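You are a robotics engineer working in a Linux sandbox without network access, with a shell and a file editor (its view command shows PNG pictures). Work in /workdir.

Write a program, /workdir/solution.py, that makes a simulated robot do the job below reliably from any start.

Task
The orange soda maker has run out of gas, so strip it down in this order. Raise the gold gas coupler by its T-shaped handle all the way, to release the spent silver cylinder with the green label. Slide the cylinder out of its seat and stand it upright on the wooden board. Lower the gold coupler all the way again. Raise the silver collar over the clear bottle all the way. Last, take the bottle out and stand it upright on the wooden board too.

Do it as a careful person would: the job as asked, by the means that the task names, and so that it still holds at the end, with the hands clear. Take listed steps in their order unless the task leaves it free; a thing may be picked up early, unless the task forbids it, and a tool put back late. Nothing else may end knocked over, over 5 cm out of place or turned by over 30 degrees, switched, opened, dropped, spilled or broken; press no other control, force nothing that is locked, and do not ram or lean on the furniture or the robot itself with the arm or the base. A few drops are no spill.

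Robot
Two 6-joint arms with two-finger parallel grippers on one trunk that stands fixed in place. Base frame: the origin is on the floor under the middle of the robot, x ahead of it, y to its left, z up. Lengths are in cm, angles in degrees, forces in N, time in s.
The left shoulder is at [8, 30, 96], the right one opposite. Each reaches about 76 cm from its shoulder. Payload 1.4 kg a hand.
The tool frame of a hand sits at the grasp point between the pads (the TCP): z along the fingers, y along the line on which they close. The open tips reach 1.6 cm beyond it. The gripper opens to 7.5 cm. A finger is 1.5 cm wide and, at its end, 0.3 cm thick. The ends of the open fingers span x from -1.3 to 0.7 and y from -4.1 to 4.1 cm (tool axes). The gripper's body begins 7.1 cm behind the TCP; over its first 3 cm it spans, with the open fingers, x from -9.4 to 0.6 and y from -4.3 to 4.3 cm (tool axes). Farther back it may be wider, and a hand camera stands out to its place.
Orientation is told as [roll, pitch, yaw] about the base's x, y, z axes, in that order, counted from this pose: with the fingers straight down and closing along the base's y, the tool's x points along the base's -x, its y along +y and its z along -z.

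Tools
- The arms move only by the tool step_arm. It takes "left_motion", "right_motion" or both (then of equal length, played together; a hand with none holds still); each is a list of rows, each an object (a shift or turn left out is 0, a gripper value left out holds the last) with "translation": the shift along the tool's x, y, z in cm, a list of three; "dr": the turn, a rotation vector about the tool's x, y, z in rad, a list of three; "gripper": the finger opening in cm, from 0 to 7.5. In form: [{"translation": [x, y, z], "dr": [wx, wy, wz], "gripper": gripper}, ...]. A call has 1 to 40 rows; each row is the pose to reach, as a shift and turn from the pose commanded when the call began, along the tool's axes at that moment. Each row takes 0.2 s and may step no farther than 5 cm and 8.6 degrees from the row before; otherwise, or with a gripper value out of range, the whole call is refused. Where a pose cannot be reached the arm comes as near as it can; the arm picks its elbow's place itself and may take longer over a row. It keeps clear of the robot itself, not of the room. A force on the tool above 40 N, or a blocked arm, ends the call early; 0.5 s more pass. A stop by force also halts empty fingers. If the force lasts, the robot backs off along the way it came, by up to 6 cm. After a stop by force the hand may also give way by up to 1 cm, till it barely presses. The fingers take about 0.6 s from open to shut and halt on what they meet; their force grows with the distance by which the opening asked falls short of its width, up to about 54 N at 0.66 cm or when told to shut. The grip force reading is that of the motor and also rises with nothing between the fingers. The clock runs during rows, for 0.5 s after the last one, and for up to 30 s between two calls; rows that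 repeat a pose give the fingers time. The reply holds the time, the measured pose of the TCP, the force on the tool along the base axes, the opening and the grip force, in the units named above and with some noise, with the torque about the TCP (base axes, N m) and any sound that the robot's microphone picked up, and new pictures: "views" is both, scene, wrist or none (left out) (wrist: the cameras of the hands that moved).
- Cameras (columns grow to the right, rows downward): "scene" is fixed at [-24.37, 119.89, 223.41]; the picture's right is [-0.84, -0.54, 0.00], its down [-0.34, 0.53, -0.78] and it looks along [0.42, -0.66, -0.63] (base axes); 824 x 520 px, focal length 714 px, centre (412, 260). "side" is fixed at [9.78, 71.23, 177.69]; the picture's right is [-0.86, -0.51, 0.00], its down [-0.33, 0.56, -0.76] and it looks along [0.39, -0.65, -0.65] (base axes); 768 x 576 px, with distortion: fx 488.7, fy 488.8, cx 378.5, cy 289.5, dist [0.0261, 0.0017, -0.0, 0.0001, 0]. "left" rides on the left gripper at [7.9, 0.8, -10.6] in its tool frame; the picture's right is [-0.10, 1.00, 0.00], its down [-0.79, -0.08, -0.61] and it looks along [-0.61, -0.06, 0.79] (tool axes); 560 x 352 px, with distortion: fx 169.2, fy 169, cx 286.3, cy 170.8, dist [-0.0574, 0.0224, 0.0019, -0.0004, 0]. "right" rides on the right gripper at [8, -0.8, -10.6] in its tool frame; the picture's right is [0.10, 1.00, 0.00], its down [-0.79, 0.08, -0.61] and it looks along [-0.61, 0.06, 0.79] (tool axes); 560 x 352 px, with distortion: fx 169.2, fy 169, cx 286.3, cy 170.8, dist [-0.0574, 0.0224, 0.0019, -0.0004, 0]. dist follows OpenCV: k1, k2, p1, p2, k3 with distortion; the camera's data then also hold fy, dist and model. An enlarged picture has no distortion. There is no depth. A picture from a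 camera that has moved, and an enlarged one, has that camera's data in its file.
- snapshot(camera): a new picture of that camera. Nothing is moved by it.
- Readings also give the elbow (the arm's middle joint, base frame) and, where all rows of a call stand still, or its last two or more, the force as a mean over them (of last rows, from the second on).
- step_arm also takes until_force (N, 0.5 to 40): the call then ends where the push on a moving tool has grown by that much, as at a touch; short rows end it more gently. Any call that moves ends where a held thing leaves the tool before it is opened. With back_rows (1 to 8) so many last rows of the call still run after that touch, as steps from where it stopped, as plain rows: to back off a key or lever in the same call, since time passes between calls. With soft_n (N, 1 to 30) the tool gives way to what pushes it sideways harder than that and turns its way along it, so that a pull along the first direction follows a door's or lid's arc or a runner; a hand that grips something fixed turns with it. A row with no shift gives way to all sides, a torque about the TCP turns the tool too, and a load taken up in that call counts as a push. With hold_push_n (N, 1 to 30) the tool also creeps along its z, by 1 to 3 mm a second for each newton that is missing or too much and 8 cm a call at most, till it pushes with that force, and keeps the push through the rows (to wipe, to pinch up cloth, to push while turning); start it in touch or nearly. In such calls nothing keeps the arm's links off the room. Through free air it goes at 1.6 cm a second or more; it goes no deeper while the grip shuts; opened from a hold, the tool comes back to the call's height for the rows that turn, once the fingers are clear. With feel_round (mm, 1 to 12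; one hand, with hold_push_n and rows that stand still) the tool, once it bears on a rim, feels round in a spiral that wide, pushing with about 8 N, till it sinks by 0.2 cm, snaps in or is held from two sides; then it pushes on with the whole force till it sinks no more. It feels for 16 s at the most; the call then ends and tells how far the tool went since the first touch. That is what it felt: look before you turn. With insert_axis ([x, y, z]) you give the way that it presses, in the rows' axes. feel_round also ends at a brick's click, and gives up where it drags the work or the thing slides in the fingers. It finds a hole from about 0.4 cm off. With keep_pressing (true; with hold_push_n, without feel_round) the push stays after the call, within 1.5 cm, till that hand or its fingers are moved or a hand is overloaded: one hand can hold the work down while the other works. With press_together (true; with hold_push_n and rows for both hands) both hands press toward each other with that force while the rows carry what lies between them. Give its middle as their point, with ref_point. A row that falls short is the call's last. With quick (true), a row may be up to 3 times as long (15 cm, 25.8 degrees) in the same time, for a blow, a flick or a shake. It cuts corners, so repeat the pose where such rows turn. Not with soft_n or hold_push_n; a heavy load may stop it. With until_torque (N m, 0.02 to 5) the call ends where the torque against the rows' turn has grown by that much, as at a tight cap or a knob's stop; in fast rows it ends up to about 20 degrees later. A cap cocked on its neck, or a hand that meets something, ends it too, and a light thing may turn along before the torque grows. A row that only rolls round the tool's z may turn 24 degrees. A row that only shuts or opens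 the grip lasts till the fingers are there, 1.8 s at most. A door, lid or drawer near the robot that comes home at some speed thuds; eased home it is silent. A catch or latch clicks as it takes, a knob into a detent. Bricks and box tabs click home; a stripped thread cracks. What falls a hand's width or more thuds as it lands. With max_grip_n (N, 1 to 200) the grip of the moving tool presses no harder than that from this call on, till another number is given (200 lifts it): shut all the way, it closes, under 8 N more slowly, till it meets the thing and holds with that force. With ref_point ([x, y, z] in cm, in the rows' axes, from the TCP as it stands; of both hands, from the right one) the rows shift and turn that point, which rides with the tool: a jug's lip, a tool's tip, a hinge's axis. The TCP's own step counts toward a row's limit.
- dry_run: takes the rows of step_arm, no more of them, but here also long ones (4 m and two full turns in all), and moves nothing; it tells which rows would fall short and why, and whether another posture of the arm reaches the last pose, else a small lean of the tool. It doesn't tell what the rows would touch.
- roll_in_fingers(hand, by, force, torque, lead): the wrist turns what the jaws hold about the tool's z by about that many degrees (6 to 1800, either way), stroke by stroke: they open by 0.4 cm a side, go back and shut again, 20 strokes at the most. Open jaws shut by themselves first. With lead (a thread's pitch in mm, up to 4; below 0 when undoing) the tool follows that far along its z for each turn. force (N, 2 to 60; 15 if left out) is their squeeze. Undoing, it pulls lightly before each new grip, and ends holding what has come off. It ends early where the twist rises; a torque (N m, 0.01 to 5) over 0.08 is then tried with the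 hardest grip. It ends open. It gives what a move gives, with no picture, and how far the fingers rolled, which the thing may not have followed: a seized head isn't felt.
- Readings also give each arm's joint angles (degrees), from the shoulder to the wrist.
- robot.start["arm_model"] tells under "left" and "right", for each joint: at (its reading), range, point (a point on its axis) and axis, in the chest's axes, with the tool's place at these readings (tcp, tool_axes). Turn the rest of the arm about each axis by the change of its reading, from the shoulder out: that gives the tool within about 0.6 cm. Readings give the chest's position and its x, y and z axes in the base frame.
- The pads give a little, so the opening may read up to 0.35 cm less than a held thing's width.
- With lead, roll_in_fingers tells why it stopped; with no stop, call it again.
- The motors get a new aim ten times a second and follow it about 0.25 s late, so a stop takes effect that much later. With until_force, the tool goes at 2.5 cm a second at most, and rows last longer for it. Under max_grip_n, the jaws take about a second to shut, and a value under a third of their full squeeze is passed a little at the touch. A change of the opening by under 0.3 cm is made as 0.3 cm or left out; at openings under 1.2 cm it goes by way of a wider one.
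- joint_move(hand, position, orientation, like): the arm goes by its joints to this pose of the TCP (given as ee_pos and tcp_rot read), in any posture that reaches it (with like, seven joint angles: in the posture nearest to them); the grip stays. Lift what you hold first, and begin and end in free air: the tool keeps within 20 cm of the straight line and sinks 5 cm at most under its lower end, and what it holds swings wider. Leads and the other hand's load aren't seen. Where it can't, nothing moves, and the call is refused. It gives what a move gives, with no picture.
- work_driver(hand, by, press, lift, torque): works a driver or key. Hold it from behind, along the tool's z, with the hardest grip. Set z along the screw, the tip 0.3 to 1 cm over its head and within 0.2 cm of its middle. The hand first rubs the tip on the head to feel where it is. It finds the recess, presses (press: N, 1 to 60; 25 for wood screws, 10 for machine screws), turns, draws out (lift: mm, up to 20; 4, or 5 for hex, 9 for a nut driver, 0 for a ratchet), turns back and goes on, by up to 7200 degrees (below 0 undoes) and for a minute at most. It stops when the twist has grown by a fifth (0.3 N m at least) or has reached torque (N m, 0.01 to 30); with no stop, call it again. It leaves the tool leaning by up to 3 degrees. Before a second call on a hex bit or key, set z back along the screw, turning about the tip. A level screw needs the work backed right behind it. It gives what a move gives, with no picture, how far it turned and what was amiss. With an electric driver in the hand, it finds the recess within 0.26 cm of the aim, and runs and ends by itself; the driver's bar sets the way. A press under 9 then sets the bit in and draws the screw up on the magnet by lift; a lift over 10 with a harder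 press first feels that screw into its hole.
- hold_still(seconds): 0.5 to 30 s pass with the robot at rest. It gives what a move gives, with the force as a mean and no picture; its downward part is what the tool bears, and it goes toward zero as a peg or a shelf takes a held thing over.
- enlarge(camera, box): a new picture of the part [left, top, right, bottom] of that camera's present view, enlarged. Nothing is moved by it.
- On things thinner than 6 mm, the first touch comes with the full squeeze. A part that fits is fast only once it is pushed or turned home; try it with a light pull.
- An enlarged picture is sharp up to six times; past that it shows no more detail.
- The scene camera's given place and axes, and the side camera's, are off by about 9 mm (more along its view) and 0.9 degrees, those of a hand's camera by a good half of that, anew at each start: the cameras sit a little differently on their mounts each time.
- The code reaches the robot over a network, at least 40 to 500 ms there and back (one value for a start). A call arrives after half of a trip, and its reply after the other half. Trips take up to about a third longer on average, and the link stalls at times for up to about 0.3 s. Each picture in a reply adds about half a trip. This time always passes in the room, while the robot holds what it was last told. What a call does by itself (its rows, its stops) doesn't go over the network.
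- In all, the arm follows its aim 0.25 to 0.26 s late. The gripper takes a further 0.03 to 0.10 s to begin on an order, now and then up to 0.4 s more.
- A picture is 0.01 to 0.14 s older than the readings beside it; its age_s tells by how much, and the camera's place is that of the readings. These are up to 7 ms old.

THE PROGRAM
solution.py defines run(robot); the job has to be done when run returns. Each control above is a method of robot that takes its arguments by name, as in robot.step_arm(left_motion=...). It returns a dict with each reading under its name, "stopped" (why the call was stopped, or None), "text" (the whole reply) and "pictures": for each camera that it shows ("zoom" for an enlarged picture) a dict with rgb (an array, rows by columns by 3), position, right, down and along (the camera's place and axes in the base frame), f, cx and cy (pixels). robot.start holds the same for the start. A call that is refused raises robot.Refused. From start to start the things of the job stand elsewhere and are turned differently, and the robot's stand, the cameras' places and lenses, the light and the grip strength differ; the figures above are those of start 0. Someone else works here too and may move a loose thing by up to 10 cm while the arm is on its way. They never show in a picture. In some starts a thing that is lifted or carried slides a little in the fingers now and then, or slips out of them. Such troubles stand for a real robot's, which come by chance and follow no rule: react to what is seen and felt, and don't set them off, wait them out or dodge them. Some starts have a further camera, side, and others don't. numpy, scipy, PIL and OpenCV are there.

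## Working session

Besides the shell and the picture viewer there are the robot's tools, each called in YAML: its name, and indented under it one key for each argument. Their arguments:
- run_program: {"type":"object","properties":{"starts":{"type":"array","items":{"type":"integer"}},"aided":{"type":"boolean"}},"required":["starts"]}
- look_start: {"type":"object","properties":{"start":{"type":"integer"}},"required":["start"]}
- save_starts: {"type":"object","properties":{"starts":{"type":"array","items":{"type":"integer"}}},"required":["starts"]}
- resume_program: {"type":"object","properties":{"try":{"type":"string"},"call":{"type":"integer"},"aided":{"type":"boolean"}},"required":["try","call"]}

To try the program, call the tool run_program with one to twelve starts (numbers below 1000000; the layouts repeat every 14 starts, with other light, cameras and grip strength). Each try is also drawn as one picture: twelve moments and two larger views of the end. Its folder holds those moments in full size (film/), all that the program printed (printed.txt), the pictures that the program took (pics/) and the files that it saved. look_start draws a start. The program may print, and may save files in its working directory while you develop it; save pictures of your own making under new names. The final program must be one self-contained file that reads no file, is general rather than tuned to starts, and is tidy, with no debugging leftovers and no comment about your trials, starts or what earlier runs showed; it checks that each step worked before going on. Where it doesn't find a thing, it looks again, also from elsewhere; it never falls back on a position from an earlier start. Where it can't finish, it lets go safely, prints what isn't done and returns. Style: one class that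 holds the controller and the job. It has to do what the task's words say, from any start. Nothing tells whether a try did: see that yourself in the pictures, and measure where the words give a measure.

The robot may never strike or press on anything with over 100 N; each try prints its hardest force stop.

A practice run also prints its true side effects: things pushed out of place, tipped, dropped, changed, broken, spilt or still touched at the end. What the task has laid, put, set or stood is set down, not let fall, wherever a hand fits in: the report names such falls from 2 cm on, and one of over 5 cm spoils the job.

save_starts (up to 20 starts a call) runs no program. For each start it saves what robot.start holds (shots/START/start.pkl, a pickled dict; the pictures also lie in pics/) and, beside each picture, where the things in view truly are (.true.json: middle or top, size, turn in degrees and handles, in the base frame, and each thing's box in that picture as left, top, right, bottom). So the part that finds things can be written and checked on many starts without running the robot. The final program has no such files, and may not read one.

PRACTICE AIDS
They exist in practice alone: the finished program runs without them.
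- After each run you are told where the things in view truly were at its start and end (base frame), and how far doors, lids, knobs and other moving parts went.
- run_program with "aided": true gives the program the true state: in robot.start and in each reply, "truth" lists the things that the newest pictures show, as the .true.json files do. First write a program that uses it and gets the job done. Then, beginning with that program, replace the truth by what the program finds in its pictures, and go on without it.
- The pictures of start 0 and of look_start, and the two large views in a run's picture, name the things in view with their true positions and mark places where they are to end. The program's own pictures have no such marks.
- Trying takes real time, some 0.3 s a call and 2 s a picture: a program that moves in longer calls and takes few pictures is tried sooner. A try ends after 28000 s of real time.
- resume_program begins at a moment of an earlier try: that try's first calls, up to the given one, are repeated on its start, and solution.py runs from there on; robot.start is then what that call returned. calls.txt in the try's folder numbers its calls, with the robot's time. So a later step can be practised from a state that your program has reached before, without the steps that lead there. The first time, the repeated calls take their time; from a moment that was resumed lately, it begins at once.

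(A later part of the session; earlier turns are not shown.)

```bash
cd /workdir && wc -l src/*.py && cat mk.sh && cat src/1_head.py
```

```text
   484 src/1_head.py
   471 src/1_head_v5.py
   471 src/1_head_v6.py
   475 src/1_head_v7.py
   754 src/2_ctl.py
   159 src/2_ctl_old.py
   457 src/2_ctl_v2.py
   465 src/2_ctl_v3.py
   677 src/2_ctl_v4.py
   700 src/2_ctl_v5.py
   717 src/2_ctl_v6.py
   734 src/2_ctl_v7.py
    97 src/dev.py
    18 src/exp1.py
    27 src/exp2.py
    14 src/exp_base.py
  6720 total
cat src/1_head.py src/2_ctl.py src/dev.py > solution.py; python3 -m py_compile solution.py
"""Strip down the soda maker: gas coupler up, cylinder onto the board, coupler down,
collar up, bottle onto the board.

Things are found by fitting the outlines of solid models to the pictures. The job is
planned in the machine's frame: the origin lies on the worktop under the machine's middle,
x points away from the robot, y towards the bottle's side and z up. Lengths are in cm.
"""
import re
from contextlib import suppress
from functools import partial

import cv2
import numpy as np
from scipy.linalg import expm
from scipy.spatial import ConvexHull
from scipy.spatial.transform import Rotation

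X, Y, Z = np.eye(3)

# The things of the job, in the machine's frame.
PLATE_SIZE = np.array([14.0, 25.0, 1.6])
PLATE_TOP = PLATE_SIZE[2]
SEAT = {"cylinder": np.array([0.0, -8.5, PLATE_TOP]), "bottle": np.array([0.0, 6.2, PLATE_TOP])}
CYLINDER_HEIGHT = 27.2
BOARD_SIZE = np.array([36.0, 25.0, 2.2])
TRAVEL = {"coupler": 5.2, "collar": 4.5}
BODY_POINTS = np.array([[x, -2, z] for x in (-3, 3) for z in range(6, 32, 4)]
                       + [[x, y, 35] for x in (-3, 0, 3) for y in range(-3, 11, 3)])
GRIP_RANGE = {"coupler": (0.65, 1.75), "collar": (0.65, 1.75), "column": (4.8, 6.5),
              "cylinder": (5.3, 6.3), "bottle": (3.55, 4.55)}
FOOT_RADIUS = {"cylinder": 2.9, "bottle": 3.9}
GRASP_HEIGHT = {"cylinder": 14.4, "bottle": 21.2}
# Where a hand stops to look on its way in: the distance left, and how far it dips for that.
STOPS = {"coupler": ((10, 0), (5, 0)), "collar": ((10, 0), (5, 0)), "column": ((12, 20), (5, 0)),
         "cylinder": ((14, 20), (7, 0)), "bottle": ((13, 0), (6.5, 0))}
OPENING = {"coupler": (3.6, 3.0), "collar": (3.6, 3.0), "column": (7.2, 7.2),  # going in, going out
           "cylinder": (7.5, 7.5), "bottle": (6.0, 7.5)}
SQUEEZE = {"bottle": 25}
SHUT = {"cylinder": 4.6}  # the full squeeze, yet too wide to catch its valve should it slip
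USUAL_WEIGHT = {"cylinder": 13.6, "bottle": 2.1}  # N, as the arm's sag shows it
OUTSIDE = np.array([-10.0, -17.5, 3.0])  # where the cylinder is clear of the machine
BOTTLE_OUT = np.array([-4.4, 8.8, 3.5])  # where the bottle is clear of the collar
COLUMN_HOLD = np.array([-3.2, -1.75, 12.5])
WAYSIDE = np.array([-10.9, 7.0, 0.0])  # where the right hand leaves the cylinder for the left one
BOARD_PLACE = {"cylinder": np.array([8.0, 41.0, 2.2]), "bottle": np.array([-7.0, 25.0, 2.2])}
WORK_AREA = np.array([[x, y, 0] for x in (-26, 24) for y in (-24, 60)]
                     + [[x, y, 38] for x in (-14, 10) for y in (-20, 45)])
# Where the machine is looked for, in the base frame.
WORKTOP_SPOTS = np.array([[x, y, 91.0] for x in range(30, 95, 2) for y in range(-55, 55, 2)])

# Outline of one open finger as the hand's camera sees it, in the tool's frame.
FINGER_OUTLINE = np.array([[-3.65, 3.75, -3.0], [-2.35, 3.75, -1.0], [-0.61, 3.75, 1.29],
                           [0.5, 3.75, 1.23], [0.55, 3.95, 1.23], [0.6, 4.13, 0.0],
                           [0.6, 4.41, -1.5], [0.6, 5.05, -3.0]])
OPEN = 7.5
WRIST = np.array([-4.3, 0.0, -16.7])  # where the last two joints' axes cross, in the tool's frame
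WRIST_LINK = 7.4  # from there back to the forearm's end
SHOULDER_OUT, SHOULDER_UP = 2.0, 4.1  # from the arm's first joint to its second
EASY_SPAN, FULL_SPAN = 49.0, 51.3  # of upper arm and forearm
JOINT_ERROR = np.array([0.7, 1.5, 0.0, 1.8, 1.8, 1.3, 3.5])  # degrees by which a reading may be off
JOINT_STIFFNESS = 100 * np.array([80, 80, np.inf, 80, 40, 10, 10])  # N cm per radian
MOST_FORCE = 36.0
MOST_STRAIN = 24.0  # how far a steadying hand's aim may lie below it
FAIR_FIT, GOOD_FIT, FIRM_FIT, CLOSE_FIT = 0.25, 0.4, 0.45, 0.55  # shares of an outline that lie on edges
LIKELY, SURE = 0.53, 0.66


class Setback(Exception):
    """A step did not go as planned and has to be begun anew."""


# ---------------------------------------------------------------- geometry

def unit(vector):
    return vector / np.linalg.norm(vector)


def frame(position=(0, 0, 0), rotation=None):
    pose = np.eye(4)
    pose[:3, 3] = position
    if rotation is not None:
        pose[:3, :3] = rotation
    return pose


def apply(pose, points):
    return np.asarray(points, float) @ pose[:3, :3].T + pose[:3, 3]


def turn(axis, degrees):
    return Rotation.from_rotvec(np.radians(degrees) * np.asarray(axis, float)).as_matrix()


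def rotvec(rotation):
    return Rotation.from_matrix(rotation).as_rotvec()


def difference(start, end):
    """The shift and the turn that lead from one pose to another."""
    return np.r_[end[:3, 3] - start[:3, 3], rotvec(end[:3, :3] @ start[:3, :3].T)]


def nudged(pose, change):
    return frame(pose[:3, 3] + change[:3], Rotation.from_rotvec(change[3:]).as_matrix() @ pose[:3, :3])


def row(step):
    return {"translation": step[:3, 3].tolist(), "dr": rotvec(step[:3, :3]).tolist()}


def hand_axes(yaw, dip=0.0, roll=0.0):
    """Tool axes with the fingers along yaw, dipped by dip; at roll 0 the camera hangs below."""
    return turn(Z, yaw) @ turn(Y, dip) @ turn(X, roll) @ turn(Y, 90)


def heading(yaw, descent=0.0):
    return turn(Z, yaw) @ X - descent * Z


def grid(half, spacing):
    """Level offsets that fill a square."""
    ticks = np.arange(-half, half + spacing / 2, spacing)
    return np.array([[x, y, 0.0] for x in ticks for y in ticks])


def beyond(pose, size, points):
    """How far points lie outside the footprint of a slab; negative inside it."""
    return (np.abs(apply(np.linalg.inv(pose), points)[..., :2]) - size[:2] / 2).max(axis=-1)


def shifts(spread, axes=(X, Y, Z)):
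    """Twists of the shifts that a fit may make, each as long as its likely size."""
    return [np.r_[spread * axis, 0, 0, 0] for axis in axes]


def turns(degrees, pivot, axes=(X, Y, Z)):
    """Twists of the turns about a pivot that a fit may make."""
    return [np.radians(degrees) * np.r_[np.cross(pivot, axis), axis] for axis in axes]


def motion_of(twist):
    matrix = np.zeros((4, 4))
    matrix[:3, :3] = np.cross(np.eye(3), twist[3:])
    matrix[:3, 3] = twist[:3]
    return expm(matrix)


# ---------------------------------------------------------------- solid models

def solid(points, colour=None):
    """A convex solid; one with a colour guides the coarse search of a fit."""
    planes = np.unique(ConvexHull(points).equations.round(4), axis=0)
    return {"points": np.asarray(points, float), "planes": planes, "colour": colour}


def box(low, high, radius, colour=None):
    low, high = np.array(low, float), np.array(high, float)
    octant = np.sin(np.pi / 8 * np.array([[i, j, 4 - i - j] for i in range(5) for j in range(5 - i)]))
    octant /= np.linalg.norm(octant, axis=1, keepdims=True)
    corner = (high - low) / 2 - radius + radius * octant
    signs = [(a, b, c) for a in (-1, 1) for b in (-1, 1) for c in (-1, 1)]
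    return solid(np.vstack([(low + high) / 2 + corner * sign for sign in signs]), colour)


def lathe(profile, colour=None):
    """A round solid about z, from pairs of radius and height."""
    angle = np.linspace(0, 2 * np.pi, 32, endpoint=False)
    ring = np.c_[np.cos(angle), np.sin(angle), 0 * angle]
    return solid(np.vstack([radius * ring + height * Z for radius, height in profile]), colour)


def placed(solids, pose):
    inverse = np.linalg.inv(pose)
    return [dict(s, points=apply(pose, s["points"]), planes=s["planes"] @ inverse) for s in solids]


PLATE = box(PLATE_SIZE * [-0.5, -0.5, 0], PLATE_SIZE * [0.5, 0.5, 1], 0.5)
BODY = [box([-4.5, -4.5, 1.6], [4.5, 0.75, 31.6], 1.1, "orange"),
        box([-5.17, -4.5, 31.55], [5.17, 11.15, 37.0], 1.7, "orange"),
        box([-1.56, -10.1, 36.1], [1.56, -4.6, 37.0], 0.2),
        *placed([lathe([(3.38, 0.0), (3.38, 3.3)])], frame(SEAT["cylinder"]))]
SLIDERS = {"coupler": [box([-7.96, -9.57, 29.25], [-1.4, -7.43, 30.35], 0.4, "black"),
                       *placed([lathe([(1.38, 26.25), (1.38, 28.8)])], frame(SEAT["cylinder"]))],
           "collar": [box([-1.8, 8.8, 24.77], [1.8, 13.5, 25.86], 0.4, "black"),
                      *placed([lathe([(2.5, 22.7), (2.7, 23.0), (2.7, 24.75), (2.5, 25.05)])],
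                              frame(SEAT["bottle"]))]}
LOOSE = {"cylinder": [lathe([(2.92, 8.0), (2.92, 15.5)], "green"),
                      lathe([(2.9, 0.0), (2.9, 22.0), (1.24, 25.05)]),
                      lathe([(0.85, 25.05), (0.85, CYLINDER_HEIGHT)])],
         "bottle": [lathe([(3.9, 0.0), (3.9, 14.05), (2.04, 20.5)]),
                    lathe([(2.04, 20.5), (2.04, 22.5)])]}
BOARD = [box(BOARD_SIZE * [-0.5, -0.5, 0], BOARD_SIZE * [0.5, 0.5, 1], 0.6, "wood")]


def gripper_hulls(opening):
    """Corner points of the two fingers and of the gripper's body, in the tool's frame."""
    finger = np.array([[0.7, 0, 1.4], [-0.7, 0, 1.4], [0.7, 0.3, 1.4], [0.7, 2.7, -5.5],
                       [0.7, 0, -6], [-6, 0, -6], [-6, 1.5, -6]]) + opening / 2 * Y
    body = [[x, y, z] for x in (-9.4, -0.5) for y in (-5, 5) for z in (-6, -12)]
    return [finger, finger * [1, -1, 1], np.array(body, float)]


# ---------------------------------------------------------------- pictures

def ramp(value, low, high):
    return np.clip((value - low) / (high - low), 0, 1)


def make_view(picture):
    """A picture with its camera's pose and with a map for each colour that is looked for."""
    rgb = cv2.GaussianBlur(picture["rgb"].astype(np.float32), (0, 0), 0.7)
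    red, green, blue = np.moveaxis(rgb, 2, 0)
    log = np.log(rgb + 15)
    light = log.mean(axis=2)
    usual = np.median(light)
    redness = (red - green) / (red + 10)
    yellowness = np.log((green + 8) / (blue + 8)) - 0.6 * np.log((red + 8) / (green + 8))
    axes = np.column_stack([picture["right"], picture["down"], picture["along"]])
    return {"pose": frame(picture["position"], Rotation.from_matrix(axes).as_matrix()),
            "focal": np.array([picture["f"], picture.get("fy", picture["f"])]),
            "centre": np.array([picture["cx"], picture["cy"]]) - 0.5,
            "dist": picture.get("dist", np.zeros(5)),
            "log": log,
            "clear": np.ones(light.shape, np.float32),
            "orange": ramp(redness, 0.33, 0.55),
            "green": ramp((np.minimum(green, 1.4 * blue) - red) / (green + 10), 0.05, 0.35),
            "wood": (ramp(yellowness, 0.04, 0.16) * ramp(light - usual, -0.4, 0.0)
                     * ramp(redness, 0.45, 0.35)),
            "black": ramp(light - usual, 0.3, -0.9) * ramp(redness, 0.5, 0.3)}


def in_camera(view, points):
    return (points - view["pose"][:3, 3]) @ view["pose"][:3, :3]


def project(view, points):
    local = in_camera(view, points)
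    x, y = np.clip(local[:, :2] / np.maximum(local[:, 2:], 0.1), -3, 3).T
    k1, k2, p1, p2, k3 = view["dist"]
    r2 = x * x + y * y
    gain = 1 + r2 * (k1 + r2 * (k2 + r2 * k3))
    bent = np.c_[x * gain + 2 * p1 * x * y + p2 * (r2 + 2 * x * x),
                 y * gain + 2 * p2 * x * y + p1 * (r2 + 2 * y * y)]
    return bent * view["focal"] + view["centre"]


def read(image, pixels, outside=0.0):
    """An image's values at an array of pixels of two or three dimensions."""
    values = cv2.remap(image, np.array(pixels, np.float32, ndmin=3), None, cv2.INTER_LINEAR,
                       borderMode=cv2.BORDER_CONSTANT, borderValue=outside)
    return values[0] if pixels.ndim == 2 else values


def hidden(points, eye, blocker, margin):
    """Which points lie in or behind a solid, grown by a margin, as seen from the eye."""
    normals, offsets = blocker["planes"][:, :3], blocker["planes"][:, 3]
    slope = (points - eye) @ normals.T
    crossing = (margin - offsets - normals @ eye) / np.where(np.abs(slope) < 1e-9, 1e-9, slope)
    enter = np.where(slope < 0, crossing, -np.inf).max(axis=1)
    leave = np.where(slope > 0, crossing, np.inf).min(axis=1)
    return (enter < leave) & (enter < 1) & (leave > 0)


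def outline(view, solids, blockers=(), spacing=0.5):
    """The visible points of the solids' outlines, their directions and their colours."""
    eye = view["pose"][:3, 3]
    points, tangents, colours = [np.zeros((0, 3))], [np.zeros((0, 3))], []
    for part in solids:
        local = in_camera(view, part["points"])
        ahead = local[:, 2] > 1
        if ahead.sum() < 8:
            continue
        corners = part["points"][ahead][ConvexHull(local[ahead, :2] / local[ahead, 2:]).vertices]
        sides = np.roll(corners, -1, axis=0) - corners
        lengths = np.linalg.norm(sides, axis=1)
        ends = np.cumsum(lengths)
        along = np.arange(spacing / 2, ends[-1], spacing)
        side = np.searchsorted(ends, along)
        tangent = sides[side] / lengths[side, None]
        point = corners[side] + tangent * (along - ends[side] + lengths[side])[:, None]
        seen = read(view["clear"], project(view, point)) > 0.99
        for other in [*solids, *blockers]:
            if other is not part and seen.any():
                margin = -0.1 if part["colour"] == "green" else 0.1
                seen[seen] = ~hidden(point[seen], eye, other, margin)
        points.append(point[seen])
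        tangents.append(tangent[seen])
        colours += [part["colour"]] * int(seen.sum())
    return np.vstack(points), np.vstack(tangents), np.array(colours, object)


def linearise(view, points, tangents, twists):
    """Pixels, outward normals, pixels per cm and the pixels' change under each twist."""
    pixels = project(view, points)
    along = project(view, points + 0.01 * tangents) - pixels
    normals = along[:, ::-1] * [1, -1] / np.maximum(np.linalg.norm(along, axis=1, keepdims=True), 1e-9)
    scale = view["focal"][0] / in_camera(view, points)[:, 2]
    change = [(project(view, points + 1e-3 * (t[:3] + np.cross(t[3:], points))) - pixels) / 1e-3
              for t in twists]
    return pixels, normals, scale, np.array(change)


def search_colours(view, outline_, twists, amounts, spread, band):
    """The step in the twists that best puts each colour inside its outline and not outside."""
    points, tangents, colours = outline_
    pixels, normals, scale, change = linearise(view, points, tangents, twists)
    reach = np.maximum(band * scale, 1.5)
    maps = {}
    for colour in set(colours) - {None}:
        blurred = cv2.GaussianBlur(view[colour], (0, 0), 0.6 * float(np.median(reach)))
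        maps[colour] = np.where(view["clear"] > 0, blurred, np.nan).astype(np.float32)
    random = np.random.default_rng(0)
    mean, cover = np.zeros(len(twists)), spread ** 2 * np.eye(len(twists))
    for _ in range(8):
        steps = random.multivariate_normal(mean, cover, 400)
        score = -0.002 * len(points) * ((amounts + steps) ** 2).sum(axis=1) / np.sqrt(len(twists))
        for colour, image in maps.items():
            own = colours == colour
            moved = pixels[own] + np.tensordot(steps, change[:, own], 1)
            out = normals[own] * reach[own, None]
            score += np.nansum(read(image, moved - out, np.nan) - read(image, moved + out, np.nan), axis=1)
        best = steps[np.argsort(score)[-40:]]
        mean, cover = best.mean(axis=0), 0.15 * cover + np.atleast_2d(np.cov(best.T))
    return mean


def nearest_edges(view, pixels, normals, window, darker_inside=False):
    """For each pixel: how far along its normal the strongest edge lies, and whether there is one."""
    ticks = np.linspace(-1, 1, 25)
    line = pixels[:, None] + (window[:, None] * ticks)[..., None] * normals[:, None]
    step = read(view["log"], line + normals[:, None]) - read(view["log"], line - normals[:, None])
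    strength = step.mean(axis=2) * np.sqrt(3) if darker_inside else np.linalg.norm(step, axis=2)
    peak = np.argmax(strength * (1 - 0.3 * ticks ** 2), axis=1)
    inner = np.clip(peak, 1, len(ticks) - 2)
    before, top, after = (strength[np.arange(len(peak)), inner + k] for k in (-1, 0, 1))
    fine = np.clip(0.5 * (before - after) / np.minimum(before - 2 * top + after, -1e-6), -0.5, 0.5)
    return window * (ticks[inner] + fine * (ticks[1] - ticks[0])), (peak == inner) & (top > 0.1)


def fit(view, trace, twists, bands=(1.2, 0.5), windows=(0.6, 0.45, 0.3, 0.3, 0.25), darker_inside=False):
    """Move a model by the given twists until its outline lies on the picture's edges.

    trace(view) gives the model's outline. Returns the model's motion and the share of the
    outline that then has an edge right on it.
    """
    twists = np.array(twists)
    amounts, share = np.zeros(len(twists)), 0.0
    for stage, size in enumerate([*bands, *windows]):
        moved = dict(view, pose=motion_of(-amounts @ twists) @ view["pose"])
        points, tangents, colours = trace(moved)
        if len(points) < 12:
            return np.eye(4), 0.0
        if stage < len(bands):
            amounts += search_colours(moved, (points, tangents, colours), twists, amounts,
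                                      1.3 if stage == 0 else 0.5, size)
            continue
        pixels, normals, scale, change = linearise(moved, points, tangents, twists)
        window = np.maximum(size * scale, 2.0 + 2 * size)
        offset, found = nearest_edges(moved, pixels, normals, window, darker_inside)
        slopes = (change * normals).sum(axis=2).T
        step = np.zeros(len(twists))
        for _ in range(4):
            misfit = (offset - slopes @ step) / (0.4 * window)
            weight = found / (1 + misfit ** 2) ** 2 / (0.8 ** 2 + (0.1 * scale) ** 2)
            step = np.linalg.solve(slopes.T @ (slopes * weight[:, None]) + np.eye(len(twists)),
                                   slopes.T @ (weight * offset) - amounts)
        amounts += step
        share = np.mean(found & (np.abs(offset - slopes @ step) < np.maximum(0.12 * scale, 0.8)))
    return motion_of(amounts @ twists), share


def fit_solids(view, solids, twists, blockers=(), **stages):
    return fit(view, lambda moved: outline(moved, solids, blockers), twists, **stages)


def best_fit(view, solids, twists, blockers=()):
    """The best of the fits that begin with a wide, a narrow and no search for the colours."""
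    return max((fit_solids(view, solids, twists, blockers, bands=bands) for bands in ((), (0.5,), (1.2, 0.5))),
               key=lambda result: result[1])


def edge_maps(view):
    """For each of twelve directions, a map of where the picture changes just along it."""
    if "edges" not in view:
        across, down = (cv2.Sobel(view["log"], cv2.CV_32F, *order) / 4 for order in ((1, 0), (0, 1)))
        steps = [np.linalg.norm(float(np.cos(angle)) * across + float(np.sin(angle)) * down, axis=2)
                 for angle in np.radians(np.arange(0, 180, 15))]
        view["edges"] = np.array([cv2.dilate(ramp(steps[k] - 3 * steps[k - 6], 0.02, 0.08), np.ones((3, 3)))
                                  for k in range(12)])
    return view["edges"]


def evidence(view, solids, blockers, offsets):
    """How well the picture shows the solids' outline at some offsets from their place, and how much of it."""
    points, tangents, colours = outline(view, solids, blockers)
    if len(points) < 12:
        return np.zeros(len(offsets)), 0.0
    normals = linearise(view, points, tangents, [])[1]
    direction = np.round(np.degrees(np.arctan2(normals[:, 1], normals[:, 0])) / 15).astype(int) % 12
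    pixels = project(view, (offsets[:, None] + points).reshape(-1, 3)).reshape(len(offsets), -1, 2)
    columns, rows = np.moveaxis(np.clip(pixels + 0.5, 0, np.array(view["clear"].shape[::-1]) - 1).astype(int), 2, 0)
    score = edge_maps(view)[direction, rows, columns]
    inside, outside = (pixels + side * 2.5 * normals for side in (-1, 1))
    score -= (colours == "green") * 0.6 * (1 - read(view["green"], inside))
    score -= (colours == "black") * 0.6 * (read(view["log"], inside) > read(view["log"], outside)).mean(axis=2)
    whole = sum(np.ptp(part["points"], axis=0).sum() for part in solids)
    return (score * read(view["clear"], pixels)).mean(axis=1), min(1.0, 0.5 * len(points) / whole)


def finger_outline(_view):
    """Points along the outlines of both open fingers, in the tool's frame."""
    sides = np.diff(FINGER_OUTLINE, axis=0)
    points = np.vstack([FINGER_OUTLINE[:-1] + share * sides for share in np.arange(0.1, 1, 0.2)])
    tangents = np.tile(sides / np.linalg.norm(sides, axis=1, keepdims=True), (5, 1))
    return (np.vstack([points, points * [1, -1, 1]]), np.vstack([tangents, tangents * [-1, 1, -1]]),
            np.array(["black"] * 2 * len(points), object))


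def mask_gripper(view, mount, opening):
    """Mark the part of a hand camera's picture that its own gripper covers."""
    own = dict(view, pose=mount)
    for corners in gripper_hulls(opening):
        hull = cv2.convexHull(project(own, corners).round().astype(np.int32))
        cv2.fillConvexPoly(view["clear"], hull, 0.0)
    view["clear"] = cv2.erode(view["clear"], np.ones((7, 7)), borderValue=0.0)


def orangeness(view, points):
    """How orange the picture is, on average, over each set of points."""
    pixels = project(view, points.reshape(-1, 3)).reshape(*points.shape[:-1], 2)
    return read(view["orange"], pixels).mean(axis=-1)


def guess_machine(view):
    """Poses in the base frame at which the picture's orange patches could be the machine."""
    contents = [part for name, seat in SEAT.items() for part in placed(LOOSE[name], frame(seat))]
    score = orangeness(view, WORKTOP_SPOTS[:, None] + BODY_POINTS)
    for _ in range(3):
        spot = WORKTOP_SPOTS[np.argmax(score)]
        score[np.linalg.norm(WORKTOP_SPOTS - spot, axis=1) < 10] = 0
        twists = shifts(3, (X, Y)) + shifts(1.2, [Z]) + turns(4, spot, [Z]) + turns(0.6, spot)
        for yaw in (0, -15, 15):
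            guess = frame(spot, turn(Z, yaw))
            pose = fit_solids(view, placed(BODY[:2], guess), twists, placed(contents, guess),
                              bands=(2.0, 1.0, 0.5))[0] @ guess
            if orangeness(view, apply(pose, BODY_POINTS)) > 0.2:
                yield pose


def search_board(view, blockers):
    """The board's likeliest pose in the machine's frame, and how well it fits the picture."""
    spots = (grid(60, 1.0) + [0, 25, BOARD_SIZE[2]]).reshape(121, 121, 3)
    wood = read(view["wood"], project(view, spots.reshape(-1, 3))).reshape(121, 121)
    cover, pose = -np.inf, None
    for yaw in range(0, 180, 6):
        outside = beyond(frame(rotation=turn(Z, yaw)), BOARD_SIZE, grid(26, 1.0)).reshape(53, 53)
        kernel = (outside < 0) - 1.3 * ((outside > 0) & (outside < 4))
        score = cv2.filter2D(wood, -1, kernel, borderType=cv2.BORDER_CONSTANT) / np.prod(BOARD_SIZE[:2])
        if score.max() > cover:
            cover, pose = score.max(), frame(spots.reshape(-1, 3)[score.argmax()] * [1, 1, 0], turn(Z, yaw))
    motion, share = fit_solids(view, placed(BOARD, pose), shifts(2, (X, Y)) + turns(5, pose[:3, 3], [Z]),
                               blockers)
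    return motion @ pose, min(1.5 * cover, share)


def search_standing(views, name, near, ground, blockers):
    """The likeliest foot of an upright thing around a place, and how well the views show it there."""
    feet = ground(near + grid(14.85, 0.3)).reshape(100, 100, 3)
    shown, in_view = np.zeros((100, 100)), np.full((100, 100), 0.2)
    for view in views:
        score, part = np.zeros((2, 100, 100))
        for tile in [np.s_[i:i + 20, j:j + 20] for i in range(0, 100, 20) for j in range(0, 100, 20)]:
            middle = feet[tile][10, 10]
            scores, part[tile] = evidence(view, placed(LOOSE[name], frame(middle)), blockers,
                                          feet[tile].reshape(-1, 3) - middle)
            score[tile] = scores.reshape(20, 20)
        shown += part * (score + cv2.dilate(score, np.ones((3, 3)))) / 2
        in_view += part
    quality = shown / in_view
    for blocker in blockers:
        distance = ((feet + 12 * Z) @ blocker["planes"][:, :3].T + blocker["planes"][:, 3]).max(axis=2)
        quality[distance < FOOT_RADIUS[name] - 0.5] = 0
    best = np.argmax(quality - 0.005 * np.linalg.norm(feet - near, axis=2))
    return feet.reshape(-1, 3)[best], quality.ravel()[best]
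```

```bash
cd /workdir && sed -n 1,420p src/2_ctl.py
```

```text
# ---------------------------------------------------------------- the controller and the job

class SodaMakerJob:
    SIDE = {"left": 1, "right": -1}
    # For each slider: the hand that works it, its grips on the lowered handle, and its way there.
    HANDLE = {"coupler": ("right", [frame([-4.4, -8.5, 29.8], hand_axes(55, 0, -90))], heading(55)),
              "collar": ("left", [frame([0.0, 12.9, 25.3], hand_axes(yaw, 0, 90)) for yaw in (-68, -60, -52)],
                         heading(-35))}
    NO_ERROR = np.zeros(10)  # of the seven joints' readings, and of the machine's place
    MOST_ROUNDS = 16

    def __init__(self, robot):
        self.robot = robot
        self.reading = dict(robot.start)
        self.aim = {hand: self.read_pose(hand) for hand in self.SIDE}
        self.error = dict.fromkeys(self.SIDE, self.NO_ERROR)
        self.bearings = dict(self.error)
        self.mount = {hand: self.calibrate(hand) for hand in self.SIDE}
        self.parked = set()
        self.adrift = set()
        self.way_out = {}
        self.sight = {}
        self.machine = None
        self.board = None
        self.raised = dict.fromkeys(TRAVEL, 0.0)
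        self.effort = dict.fromkeys(TRAVEL, 6.0)
        self.standing = dict(SEAT)
        self.unseen = set()
        self.held = {}
        self.weight = dict(USUAL_WEIGHT)

    # ------------------------------------------------------------ where the hands are

    def read_pose(self, hand):
        angles = Rotation.from_euler("xyz", self.reading[hand + "_tcp_rot"], degrees=True)
        return frame(self.reading[hand + "_ee_pos"], angles.as_matrix() @ np.diag([-1, 1, -1]))

    def joint_twists(self, hand, angles):
        """Each joint's twist per degree, and the arm's whole motion from its model's posture."""
        model, motion, twists = self.robot.start["arm_model"][hand], np.eye(4), []
        for point, axis, zero, angle in zip(model["point"], model["axis"], model["at"], angles):
            point = apply(motion, np.add(point, self.reading["chest position"]))
            twists.append(turns(1, point, [motion[:3, :3] @ axis])[0])
            motion = motion_of((angle - zero) * twists[-1]) @ motion
        return np.array(twists), motion

    def posture(self, hand, pose):
        """The joint angles for a pose in the base frame, and how each joint moves the tool there."""
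        angles = np.array(self.reading[hand + "_joint angles"])
        twists, motion = self.joint_twists(hand, angles)
        tool = np.linalg.inv(motion) @ self.read_pose(hand)
        for _ in range(12):
            now = motion @ tool
            jacobian = np.c_[twists[:, :3] + np.cross(twists[:, 3:], now[:3, 3]), twists[:, 3:]]
            change = np.linalg.lstsq(jacobian.T, difference(now, pose), rcond=1e-4)[0]
            if np.abs(change).max() < 0.1:
                break
            angles = angles + change * min(1, 15 / np.abs(change).max())
            twists, motion = self.joint_twists(hand, angles)
        return angles, jacobian

    def bend(self, hand, angles, change):
        """The tool's motion when the joints turn on from some angles."""
        return self.joint_twists(hand, angles + change)[1] @ np.linalg.inv(self.joint_twists(hand, angles)[1])

    def pose(self, hand):
        """The hand's pose in the machine's frame, freed of the errors that its camera has seen."""
        error = self.error[hand]
        true = self.bend(hand, self.reading[hand + "_joint angles"], error[:7]) @ self.read_pose(hand)
        return np.linalg.inv(self.machine) @ frame(error[7:]) @ true

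    def told_pose(self, hand, pose):
        """What the hand's readings will be at a pose in the machine's frame."""
        error = self.error[hand]
        true = frame(-error[7:]) @ self.machine @ pose
        if np.linalg.norm(self.span(hand, true)) > FULL_SPAN + 2:
            raise Setback(f"a place lies beyond the {hand} hand's reach")
        return self.bend(hand, self.posture(hand, true)[0], -error[:7]) @ true

    def correct(self, hand, true_pose):
        """Lay the gap between the hand's believed and true pose to its likeliest causes."""
        sizes = np.r_[JOINT_ERROR, 1.2, 1.2, 1.2]
        effects = sizes[:, None] * np.vstack([self.posture(hand, self.read_pose(hand))[1], shifts(1)])
        for _ in range(3):
            gap = difference(self.machine @ self.pose(hand), self.machine @ true_pose)
            spread = effects.T @ effects + np.diag([0.1, 0.1, 0.1, 0.005, 0.005, 0.005]) ** 2
            self.error[hand] = self.error[hand] + sizes * (effects @ np.linalg.solve(spread, gap))

    def first_joint(self, hand):
        return np.add(self.robot.start["arm_model"][hand]["point"][0], self.reading["chest position"])

    def span(self, hand, pose):
        """The line from the shoulder to the forearm's end for a pose in the base frame."""
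        wrist = apply(pose, WRIST) - self.first_joint(hand)
        outward = unit(wrist * [1, 1, 0])
        link = WRIST_LINK * unit((pose[:3, 2] @ outward) * outward + pose[2, 2] * Z)
        return wrist - link - SHOULDER_OUT * outward - SHOULDER_UP * Z

    def within_reach(self, hand, pose):
        """A pose in the base frame, drawn in as far as the stretched arm needs."""
        span = self.span(hand, pose)
        return frame(min(0, FULL_SPAN - np.linalg.norm(span)) * unit(span)) @ pose

    def easiest(self, hand, grips, rise=0.0):
        """The first grip at which the hand can rise without the arm being stretched, or else the last."""
        spans = [np.linalg.norm(self.span(hand, self.machine @ frame(rise * Z) @ grip)) for grip in grips]
        return next((grip for grip, span in zip(grips, spans) if span < EASY_SPAN), grips[-1])

    def from_shoulder(self, hand, places):
        """The level offsets of places from the arm's first joint."""
        return (places - apply(np.linalg.inv(self.machine), self.first_joint(hand)))[..., :2]

    def facing(self, hand, place):
        """The yaw at which the hand points from its shoulder to a place."""
        x, y = self.from_shoulder(hand, place)
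        return np.degrees(np.arctan2(y, x))

    def strained(self, hand, pose, force):
        """The aim that keeps the soft arm at a pose in the base frame while it presses with a force."""
        angles, jacobian = self.posture(hand, pose)
        torques = np.degrees(jacobian[:, :3]) @ force
        return self.bend(hand, angles, np.degrees(torques / JOINT_STIFFNESS)) @ pose

    def sag(self, hand):
        """How far the hand sinks for each newton that it bears."""
        pose = self.read_pose(hand)
        return (self.strained(hand, pose, Z) - pose)[2, 3]

    def load(self, hand):
        """The weight that the hand bears, by how far it hangs below its aim."""
        return (self.aim[hand] - self.read_pose(hand))[2, 3] / self.sag(hand)

    # ------------------------------------------------------------ moving

    def step(self, rows, **options):
        reply = self.robot.step_arm(**{hand + "_motion": rows[hand] for hand in rows}, **options)
        self.reading.update(reply)
        return reply

    def steer(self, routes, pace=3.0, spin=7.0):
        """Lead the aim of one hand, or of both in step, through poses in the base frame."""
        paths = {hand: [self.aim[hand]] for hand in routes}
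        for goals in zip(*routes.values()):
            legs = [difference(paths[hand][-1], goal) for hand, goal in zip(routes, goals)]
            count = 1 + int(max(max(np.linalg.norm(leg[:3]) / pace, np.linalg.norm(leg[3:]) / np.radians(spin))
                                for leg in legs))
            for (hand, path), leg in zip(paths.items(), legs):
                path += [self.within_reach(hand, nudged(path[-1], leg * k / count)) for k in range(1, count + 1)]
        for first in range(1, len(next(iter(paths.values()))), 40):
            rows = {hand: [row(np.linalg.inv(self.aim[hand]) @ pose) for pose in path[first:first + 40]]
                    for hand, path in paths.items()}
            reply = self.step(rows)
            short = re.search(r"as far as the arm can: row (\d+)", reply["text"])
            for hand, path in paths.items():
                done = int(short[1]) if short else len(rows[hand])
                self.aim[hand] = self.read_pose(hand) if reply["stopped"] else path[first - 1 + done]
            if short or reply["stopped"]:
                self.adrift.update(paths)
                raise Setback(reply["stopped"] or "a pose was out of reach")

    def travel(self, hand, *poses, **speeds):
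        """Move through poses in the machine's frame, making up for the hand's present lag."""
        self.unpark(hand)
        lag = difference(self.read_pose(hand), self.aim[hand])
        self.steer({hand: [nudged(self.told_pose(hand, pose), lag) for pose in poses]}, **speeds)

    def reach(self, hand, goal, within=(0.2, 0.3), slack=np.inf, **speeds):
        """Travel, then take up what friction and load leave of the way, on the level and in height."""
        for _ in range(4):
            self.travel(hand, goal, **speeds)
            miss = difference(self.pose(hand), goal)
            level = np.linalg.norm(miss[:2])
            if level > slack:
                raise Setback(f"something holds the {hand} hand back")
            if level < within[0] and abs(miss[2]) < within[1] and np.linalg.norm(miss[3:]) < np.radians(1.5):
                break
            slack, speeds = min(slack, max(1.2, level)), {"pace": 1.0}

    def hop(self, hand, *stages):
        """Move through stages of (pose, upward force, rows) in a single call.

        Under a heavy load the soft arm hangs too far below its aim to rest in the air,
        so such a move has to lead from one support to the next without a break.
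        """
        pose, force, aims = self.pose(hand), self.load(hand), []
        for goal, final_force, count in stages:
            for share in np.arange(1, count + 1) / count:
                between = self.told_pose(hand, nudged(pose, share * difference(pose, goal)))
                aims.append(self.strained(hand, between, (force + share * (final_force - force)) * Z))
            pose, force = goal, final_force
        self.steer({hand: aims}, pace=4.9, spin=8.4)

    def relax(self, *hands):
        self.steer({hand: [self.read_pose(hand)] for hand in hands}, pace=1.5)

    def set_fingers(self, hand, opening, force=200):
        if abs(self.reading[hand + "_grip_width"] - opening) > 0.1:
            self.step({hand: [{"gripper": opening}]}, max_grip_n=force)

    def grips(self, hand, name, leeway=0.0):
        """Whether the fingers stand as far apart as they do on a thing."""
        least, most = GRIP_RANGE[name]
        return least - leeway < self.reading[hand + "_grip_width"] < most + leeway

    def let_go(self, hand):
        """Open the fingers and draw back the way they came in."""
        opening, back = self.way_out[hand]
        self.set_fingers(hand, opening)
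        self.held.pop(hand, None)
        self.travel(hand, self.pose(hand) @ frame(back), pace=1.5)
        del self.way_out[hand]

    def ready_pose(self, hand):
        """A pose clear of the worktop, from which the hand's camera overlooks the job."""
        return frame([30, 35 * self.SIDE[hand], 114], hand_axes(-20 * self.SIDE[hand], 38))

    def park_pose(self, hand):
        """A pose to the side, where the arm hides nothing from the fixed cameras."""
        return frame([13, 64 * self.SIDE[hand], 102], hand_axes(78 * self.SIDE[hand], 60))

    def anchor(self, hand):
        """Command the parked hand's pose outright, since a stop leaves its aim only roughly known."""
        pose = self.aim[hand]
        angles = Rotation.from_matrix(pose[:3, :3] @ np.diag([-1, 1, -1])).as_euler("xyz", degrees=True)
        self.reading.update(self.robot.joint_move(hand=hand, position=pose[:3, 3].tolist(), orientation=angles.tolist(),
                                                  like=list(self.reading[hand + "_joint angles"])))
        self.adrift.remove(hand)

    def park(self, *hands):
        routes = {hand: [self.ready_pose(hand), self.park_pose(hand)] for hand in hands if hand not in self.parked}
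        if routes:
            self.steer(routes)
        for hand in routes:
            self.parked.add(hand)
            self.error[hand] = self.bearings[hand]
            if hand in self.adrift:
                self.anchor(hand)

    def unpark(self, hand):
        if hand in self.parked:
            self.parked.remove(hand)
            self.steer({hand: [self.ready_pose(hand)]}, pace=4.0, spin=8.0)

    # ------------------------------------------------------------ what is known of the scene

    def seated(self, name):
        return name in self.standing and np.linalg.norm(self.standing[name] - SEAT[name]) < 1.5

    def position(self, name):
        """How far a slider, a loose thing or the column is from where its model has it."""
        return self.standing.get(name, self.raised.get(name, 0.0) * Z)

    def scene(self, without=None):
        """The solids that may hide something; the clear bottle hides nothing."""
        solids = list(BODY)
        for name, model in {**SLIDERS, "cylinder": LOOSE["cylinder"]}.items():
            if name != without and name in {**self.raised, **self.standing}:
                solids += placed(model, frame(self.position(name)))
        return solids

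    def fit_machine(self, view, twists):
        """Fit the machine, with those of its parts whose place is sure, to a view."""
        solids, blockers = [PLATE, *BODY], []
        for name, height in self.raised.items():
            if height in (0, TRAVEL[name]):
                solids += placed(SLIDERS[name], frame(height * Z))
        if self.seated("cylinder"):
            solids += placed(LOOSE["cylinder"], frame(SEAT["cylinder"]))
        elif "cylinder" in self.standing:
            blockers = placed(LOOSE["cylinder"], frame(self.standing["cylinder"]))
        return best_fit(view, solids, twists, blockers)

    def ground(self, points):
        """Points brought to the level of what lies below them: board, machine's plate or worktop."""
        points = np.array(points, float)
        points[..., 2] = np.maximum(PLATE_TOP * (beyond(np.eye(4), PLATE_SIZE, points) < 0),
                                    BOARD_SIZE[2] * (beyond(self.board, BOARD_SIZE, points) < 0))
        return points

    def on_board(self, name, foot):
        return beyond(self.board, BOARD_SIZE, foot) < -FOOT_RADIUS[name]

    def board_places(self):
        """Places well within the board that the left hand reaches."""
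        xs, ys = (np.linspace(6.5 - half, half - 6.5, 25) for half in BOARD_SIZE[:2] / 2)
        places = apply(self.board, [[x, y, BOARD_SIZE[2]] for x in xs for y in ys])
        radius = np.linalg.norm(self.from_shoulder("left", places), axis=1)
        return places[radius < max(63, radius.min() + 1)]

    def place_for(self, name):
        """The place on the board for a thing: near the one wished for, and clear of the other thing."""
        places = self.board_places()
        cost = np.linalg.norm(places - BOARD_PLACE[name], axis=1)
        for other, foot in self.standing.items():
            if other != name:
                cost += 5 * np.maximum(15 - np.linalg.norm(places - foot, axis=1), 0)
        return places[cost.argmin()]

    # ------------------------------------------------------------ seeing with the hands

    def calibrate(self, hand):
        """Where the hand's camera truly sits on the tool, from the sight of the open fingers."""
        view = make_view(self.robot.start["pictures"][hand])
        view["pose"] = np.linalg.inv(self.read_pose(hand)) @ view["pose"]
        twists = shifts(0.5) + turns(0.25, view["pose"][:3, 3])
        motion, _ = fit(view, finger_outline, twists, bands=(0.3, 0.15),
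                        windows=(0.25, 0.2, 0.1, 0.1), darker_inside=True)
        return np.linalg.inv(motion) @ view["pose"]

    def hand_view(self, hand, pose=None):
        view = make_view(self.step({hand: [{}]}, views="wrist")["pictures"][hand])
        view["pose"] = (self.pose(hand) if pose is None else pose) @ self.mount[hand]
        mask_gripper(view, self.mount[hand], self.reading[hand + "_grip_width"])
        return view

    def locate(self, hand, doubt):
        """Correct the hand's pose by its camera's view of the machine."""
        view, pose = self.hand_view(hand), self.pose(hand)
        motion, share = self.fit_machine(view, shifts(0.8 * doubt) + turns(1.8 * doubt, pose[:3, 3]))
        if share < GOOD_FIT:
            raise Setback(f"the {hand} hand's camera does not see the machine where it was")
        self.correct(hand, np.linalg.inv(motion) @ pose)
        return dict(view, pose=np.linalg.inv(motion) @ view["pose"])

    def overview(self, hand):
        """Take the hand's bearings from a place where its camera sees the whole machine."""
        side = self.SIDE[hand]
        self.travel(hand, frame([-21, 17 * side - 2, 20], hand_axes(-28 * side, 25)))
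        self.set_fingers(hand, OPEN)
        self.bearings[hand] = self.NO_ERROR
        view = self.locate(hand, 2.0)
        self.bearings[hand] = self.error[hand]
        return view

    def find_slider(self, view, name):
        """How far a view shows a slider to be raised."""
        others = self.scene(name)
        guess = max(np.linspace(0, TRAVEL[name], 25), key=lambda height: evidence(
            view, placed(SLIDERS[name], frame(height * Z)), others, grid(0.15, 0.15))[0].mean())
        motion, _ = fit_solids(view, placed(SLIDERS[name], frame(guess * Z)),
                               shifts(0.3, [Z]) + shifts(0.15, (X, Y)), others, bands=())
        return guess + motion[2, 3]

    def find_cylinder(self, hand, doubt):
        """See from close by where the cylinder stands, and by it how high and how level the hand is."""
        view, pose, foot = self.hand_view(hand), self.pose(hand), self.standing["cylinder"]
        others, offsets = self.scene("cylinder"), grid(3 * doubt, 0.25)
        scores, _ = evidence(view, placed(LOOSE["cylinder"], frame(foot)), others, offsets)
        foot = foot + offsets[np.argmax(scores - 0.02 * np.linalg.norm(offsets, axis=1))]
        twists = shifts(0.8, (X, Y)) + shifts(0.6 * doubt, [Z]) + turns(2 * doubt, pose[:3, 3], (X, Y))
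        motion, share = best_fit(view, placed(LOOSE["cylinder"], frame(foot)), twists, others)
        if share < GOOD_FIT:
            raise Setback("the cylinder does not stand where it was")
        true = np.linalg.inv(motion) @ pose
        shift = (pose - true)[:3, 3] * [1, 1, 0]
        self.correct(hand, frame(shift) @ true)
        self.standing["cylinder"] = foot + shift

    def look_at(self, hand, name, doubt):
        """See just how the hand lies to what it is about to grasp."""
        if name == "cylinder" and not self.seated(name):
            self.find_cylinder(hand, doubt)
            return
        view = self.locate(hand, doubt)
        if name == "bottle":
            foot, across = self.standing[name], self.pose(hand)[:3, 1] * [1, 1, 0]
            motion, share = fit_solids(view, placed(LOOSE[name], frame(foot)), shifts(0.5, [across]),
                                       self.scene(), bands=())
            if share < FAIR_FIT:
                raise Setback("the bottle does not stand where it was")
            self.standing[name] = apply(motion, foot)
        elif name in self.raised and self.raised[name] not in (0, TRAVEL[name]):
            self.raised[name] = self.find_slider(view, name)

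    def find_held(self, hand):
        """See how the held thing sits in the fingers."""
        name, seat = self.held[hand]
        view, pose = self.hand_view(hand), self.pose(hand)
        down, closing, ahead = pose[:3, :3].T
        twists = (shifts(0.8, [down]) + shifts(0.3, [ahead]) + shifts(0.15, [closing])
                  + turns(4, pose[:3, 3], [closing]) + turns(1.5, pose[:3, 3], [ahead]))
        motion, share = best_fit(view, placed(LOOSE[name], pose @ seat), twists)
        if share > GOOD_FIT:
            change = difference(pose, motion @ pose)
            change[3:] *= max(0, 1 - np.radians(4) / np.linalg.norm(change[3:]))
            self.held[hand] = (name, np.linalg.inv(pose) @ nudged(pose, change) @ seat)

    # ------------------------------------------------------------ surveying the worktop

    def move_frame(self, machine):
        """Take a new pose for the machine; what stands apart from it stays where it is."""
        machine = frame(machine[:3, 3], turn(Z, np.degrees(rotvec(machine[:3, :3])[2])))
        for name, foot in self.standing.items():
            if not self.seated(name):
                self.standing[name] = apply(np.linalg.inv(machine) @ self.machine, foot)
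        self.machine = machine

    def search_machine(self, view):
        """The machine's pose in the base frame, or None if the view does not show it."""
        twists = shifts(1.0) + turns(3, np.zeros(3), [Z]) + turns(0.5, np.zeros(3), (X, Y))
        found, least = None, FIRM_FIT
        for guess in guess_machine(view):
            motion, share = self.fit_machine(dict(view, pose=np.linalg.inv(guess) @ view["pose"]), twists)
            if share > least:
                found, least = guess @ motion, share
            if least > SURE:
                break
        return found

    def search_by_hand(self):
        """Take the machine to stand where the sights of both hands' cameras cross on something orange."""
        score = 1.0
        for hand in self.SIDE:
            self.unpark(hand)
            score *= orangeness(self.hand_view(hand, self.read_pose(hand)), WORKTOP_SPOTS[:, None] + BODY_POINTS)
        self.park(*self.SIDE)
        if score.max() < 0.02:
            raise Setback("the soda maker is not to be seen")
```

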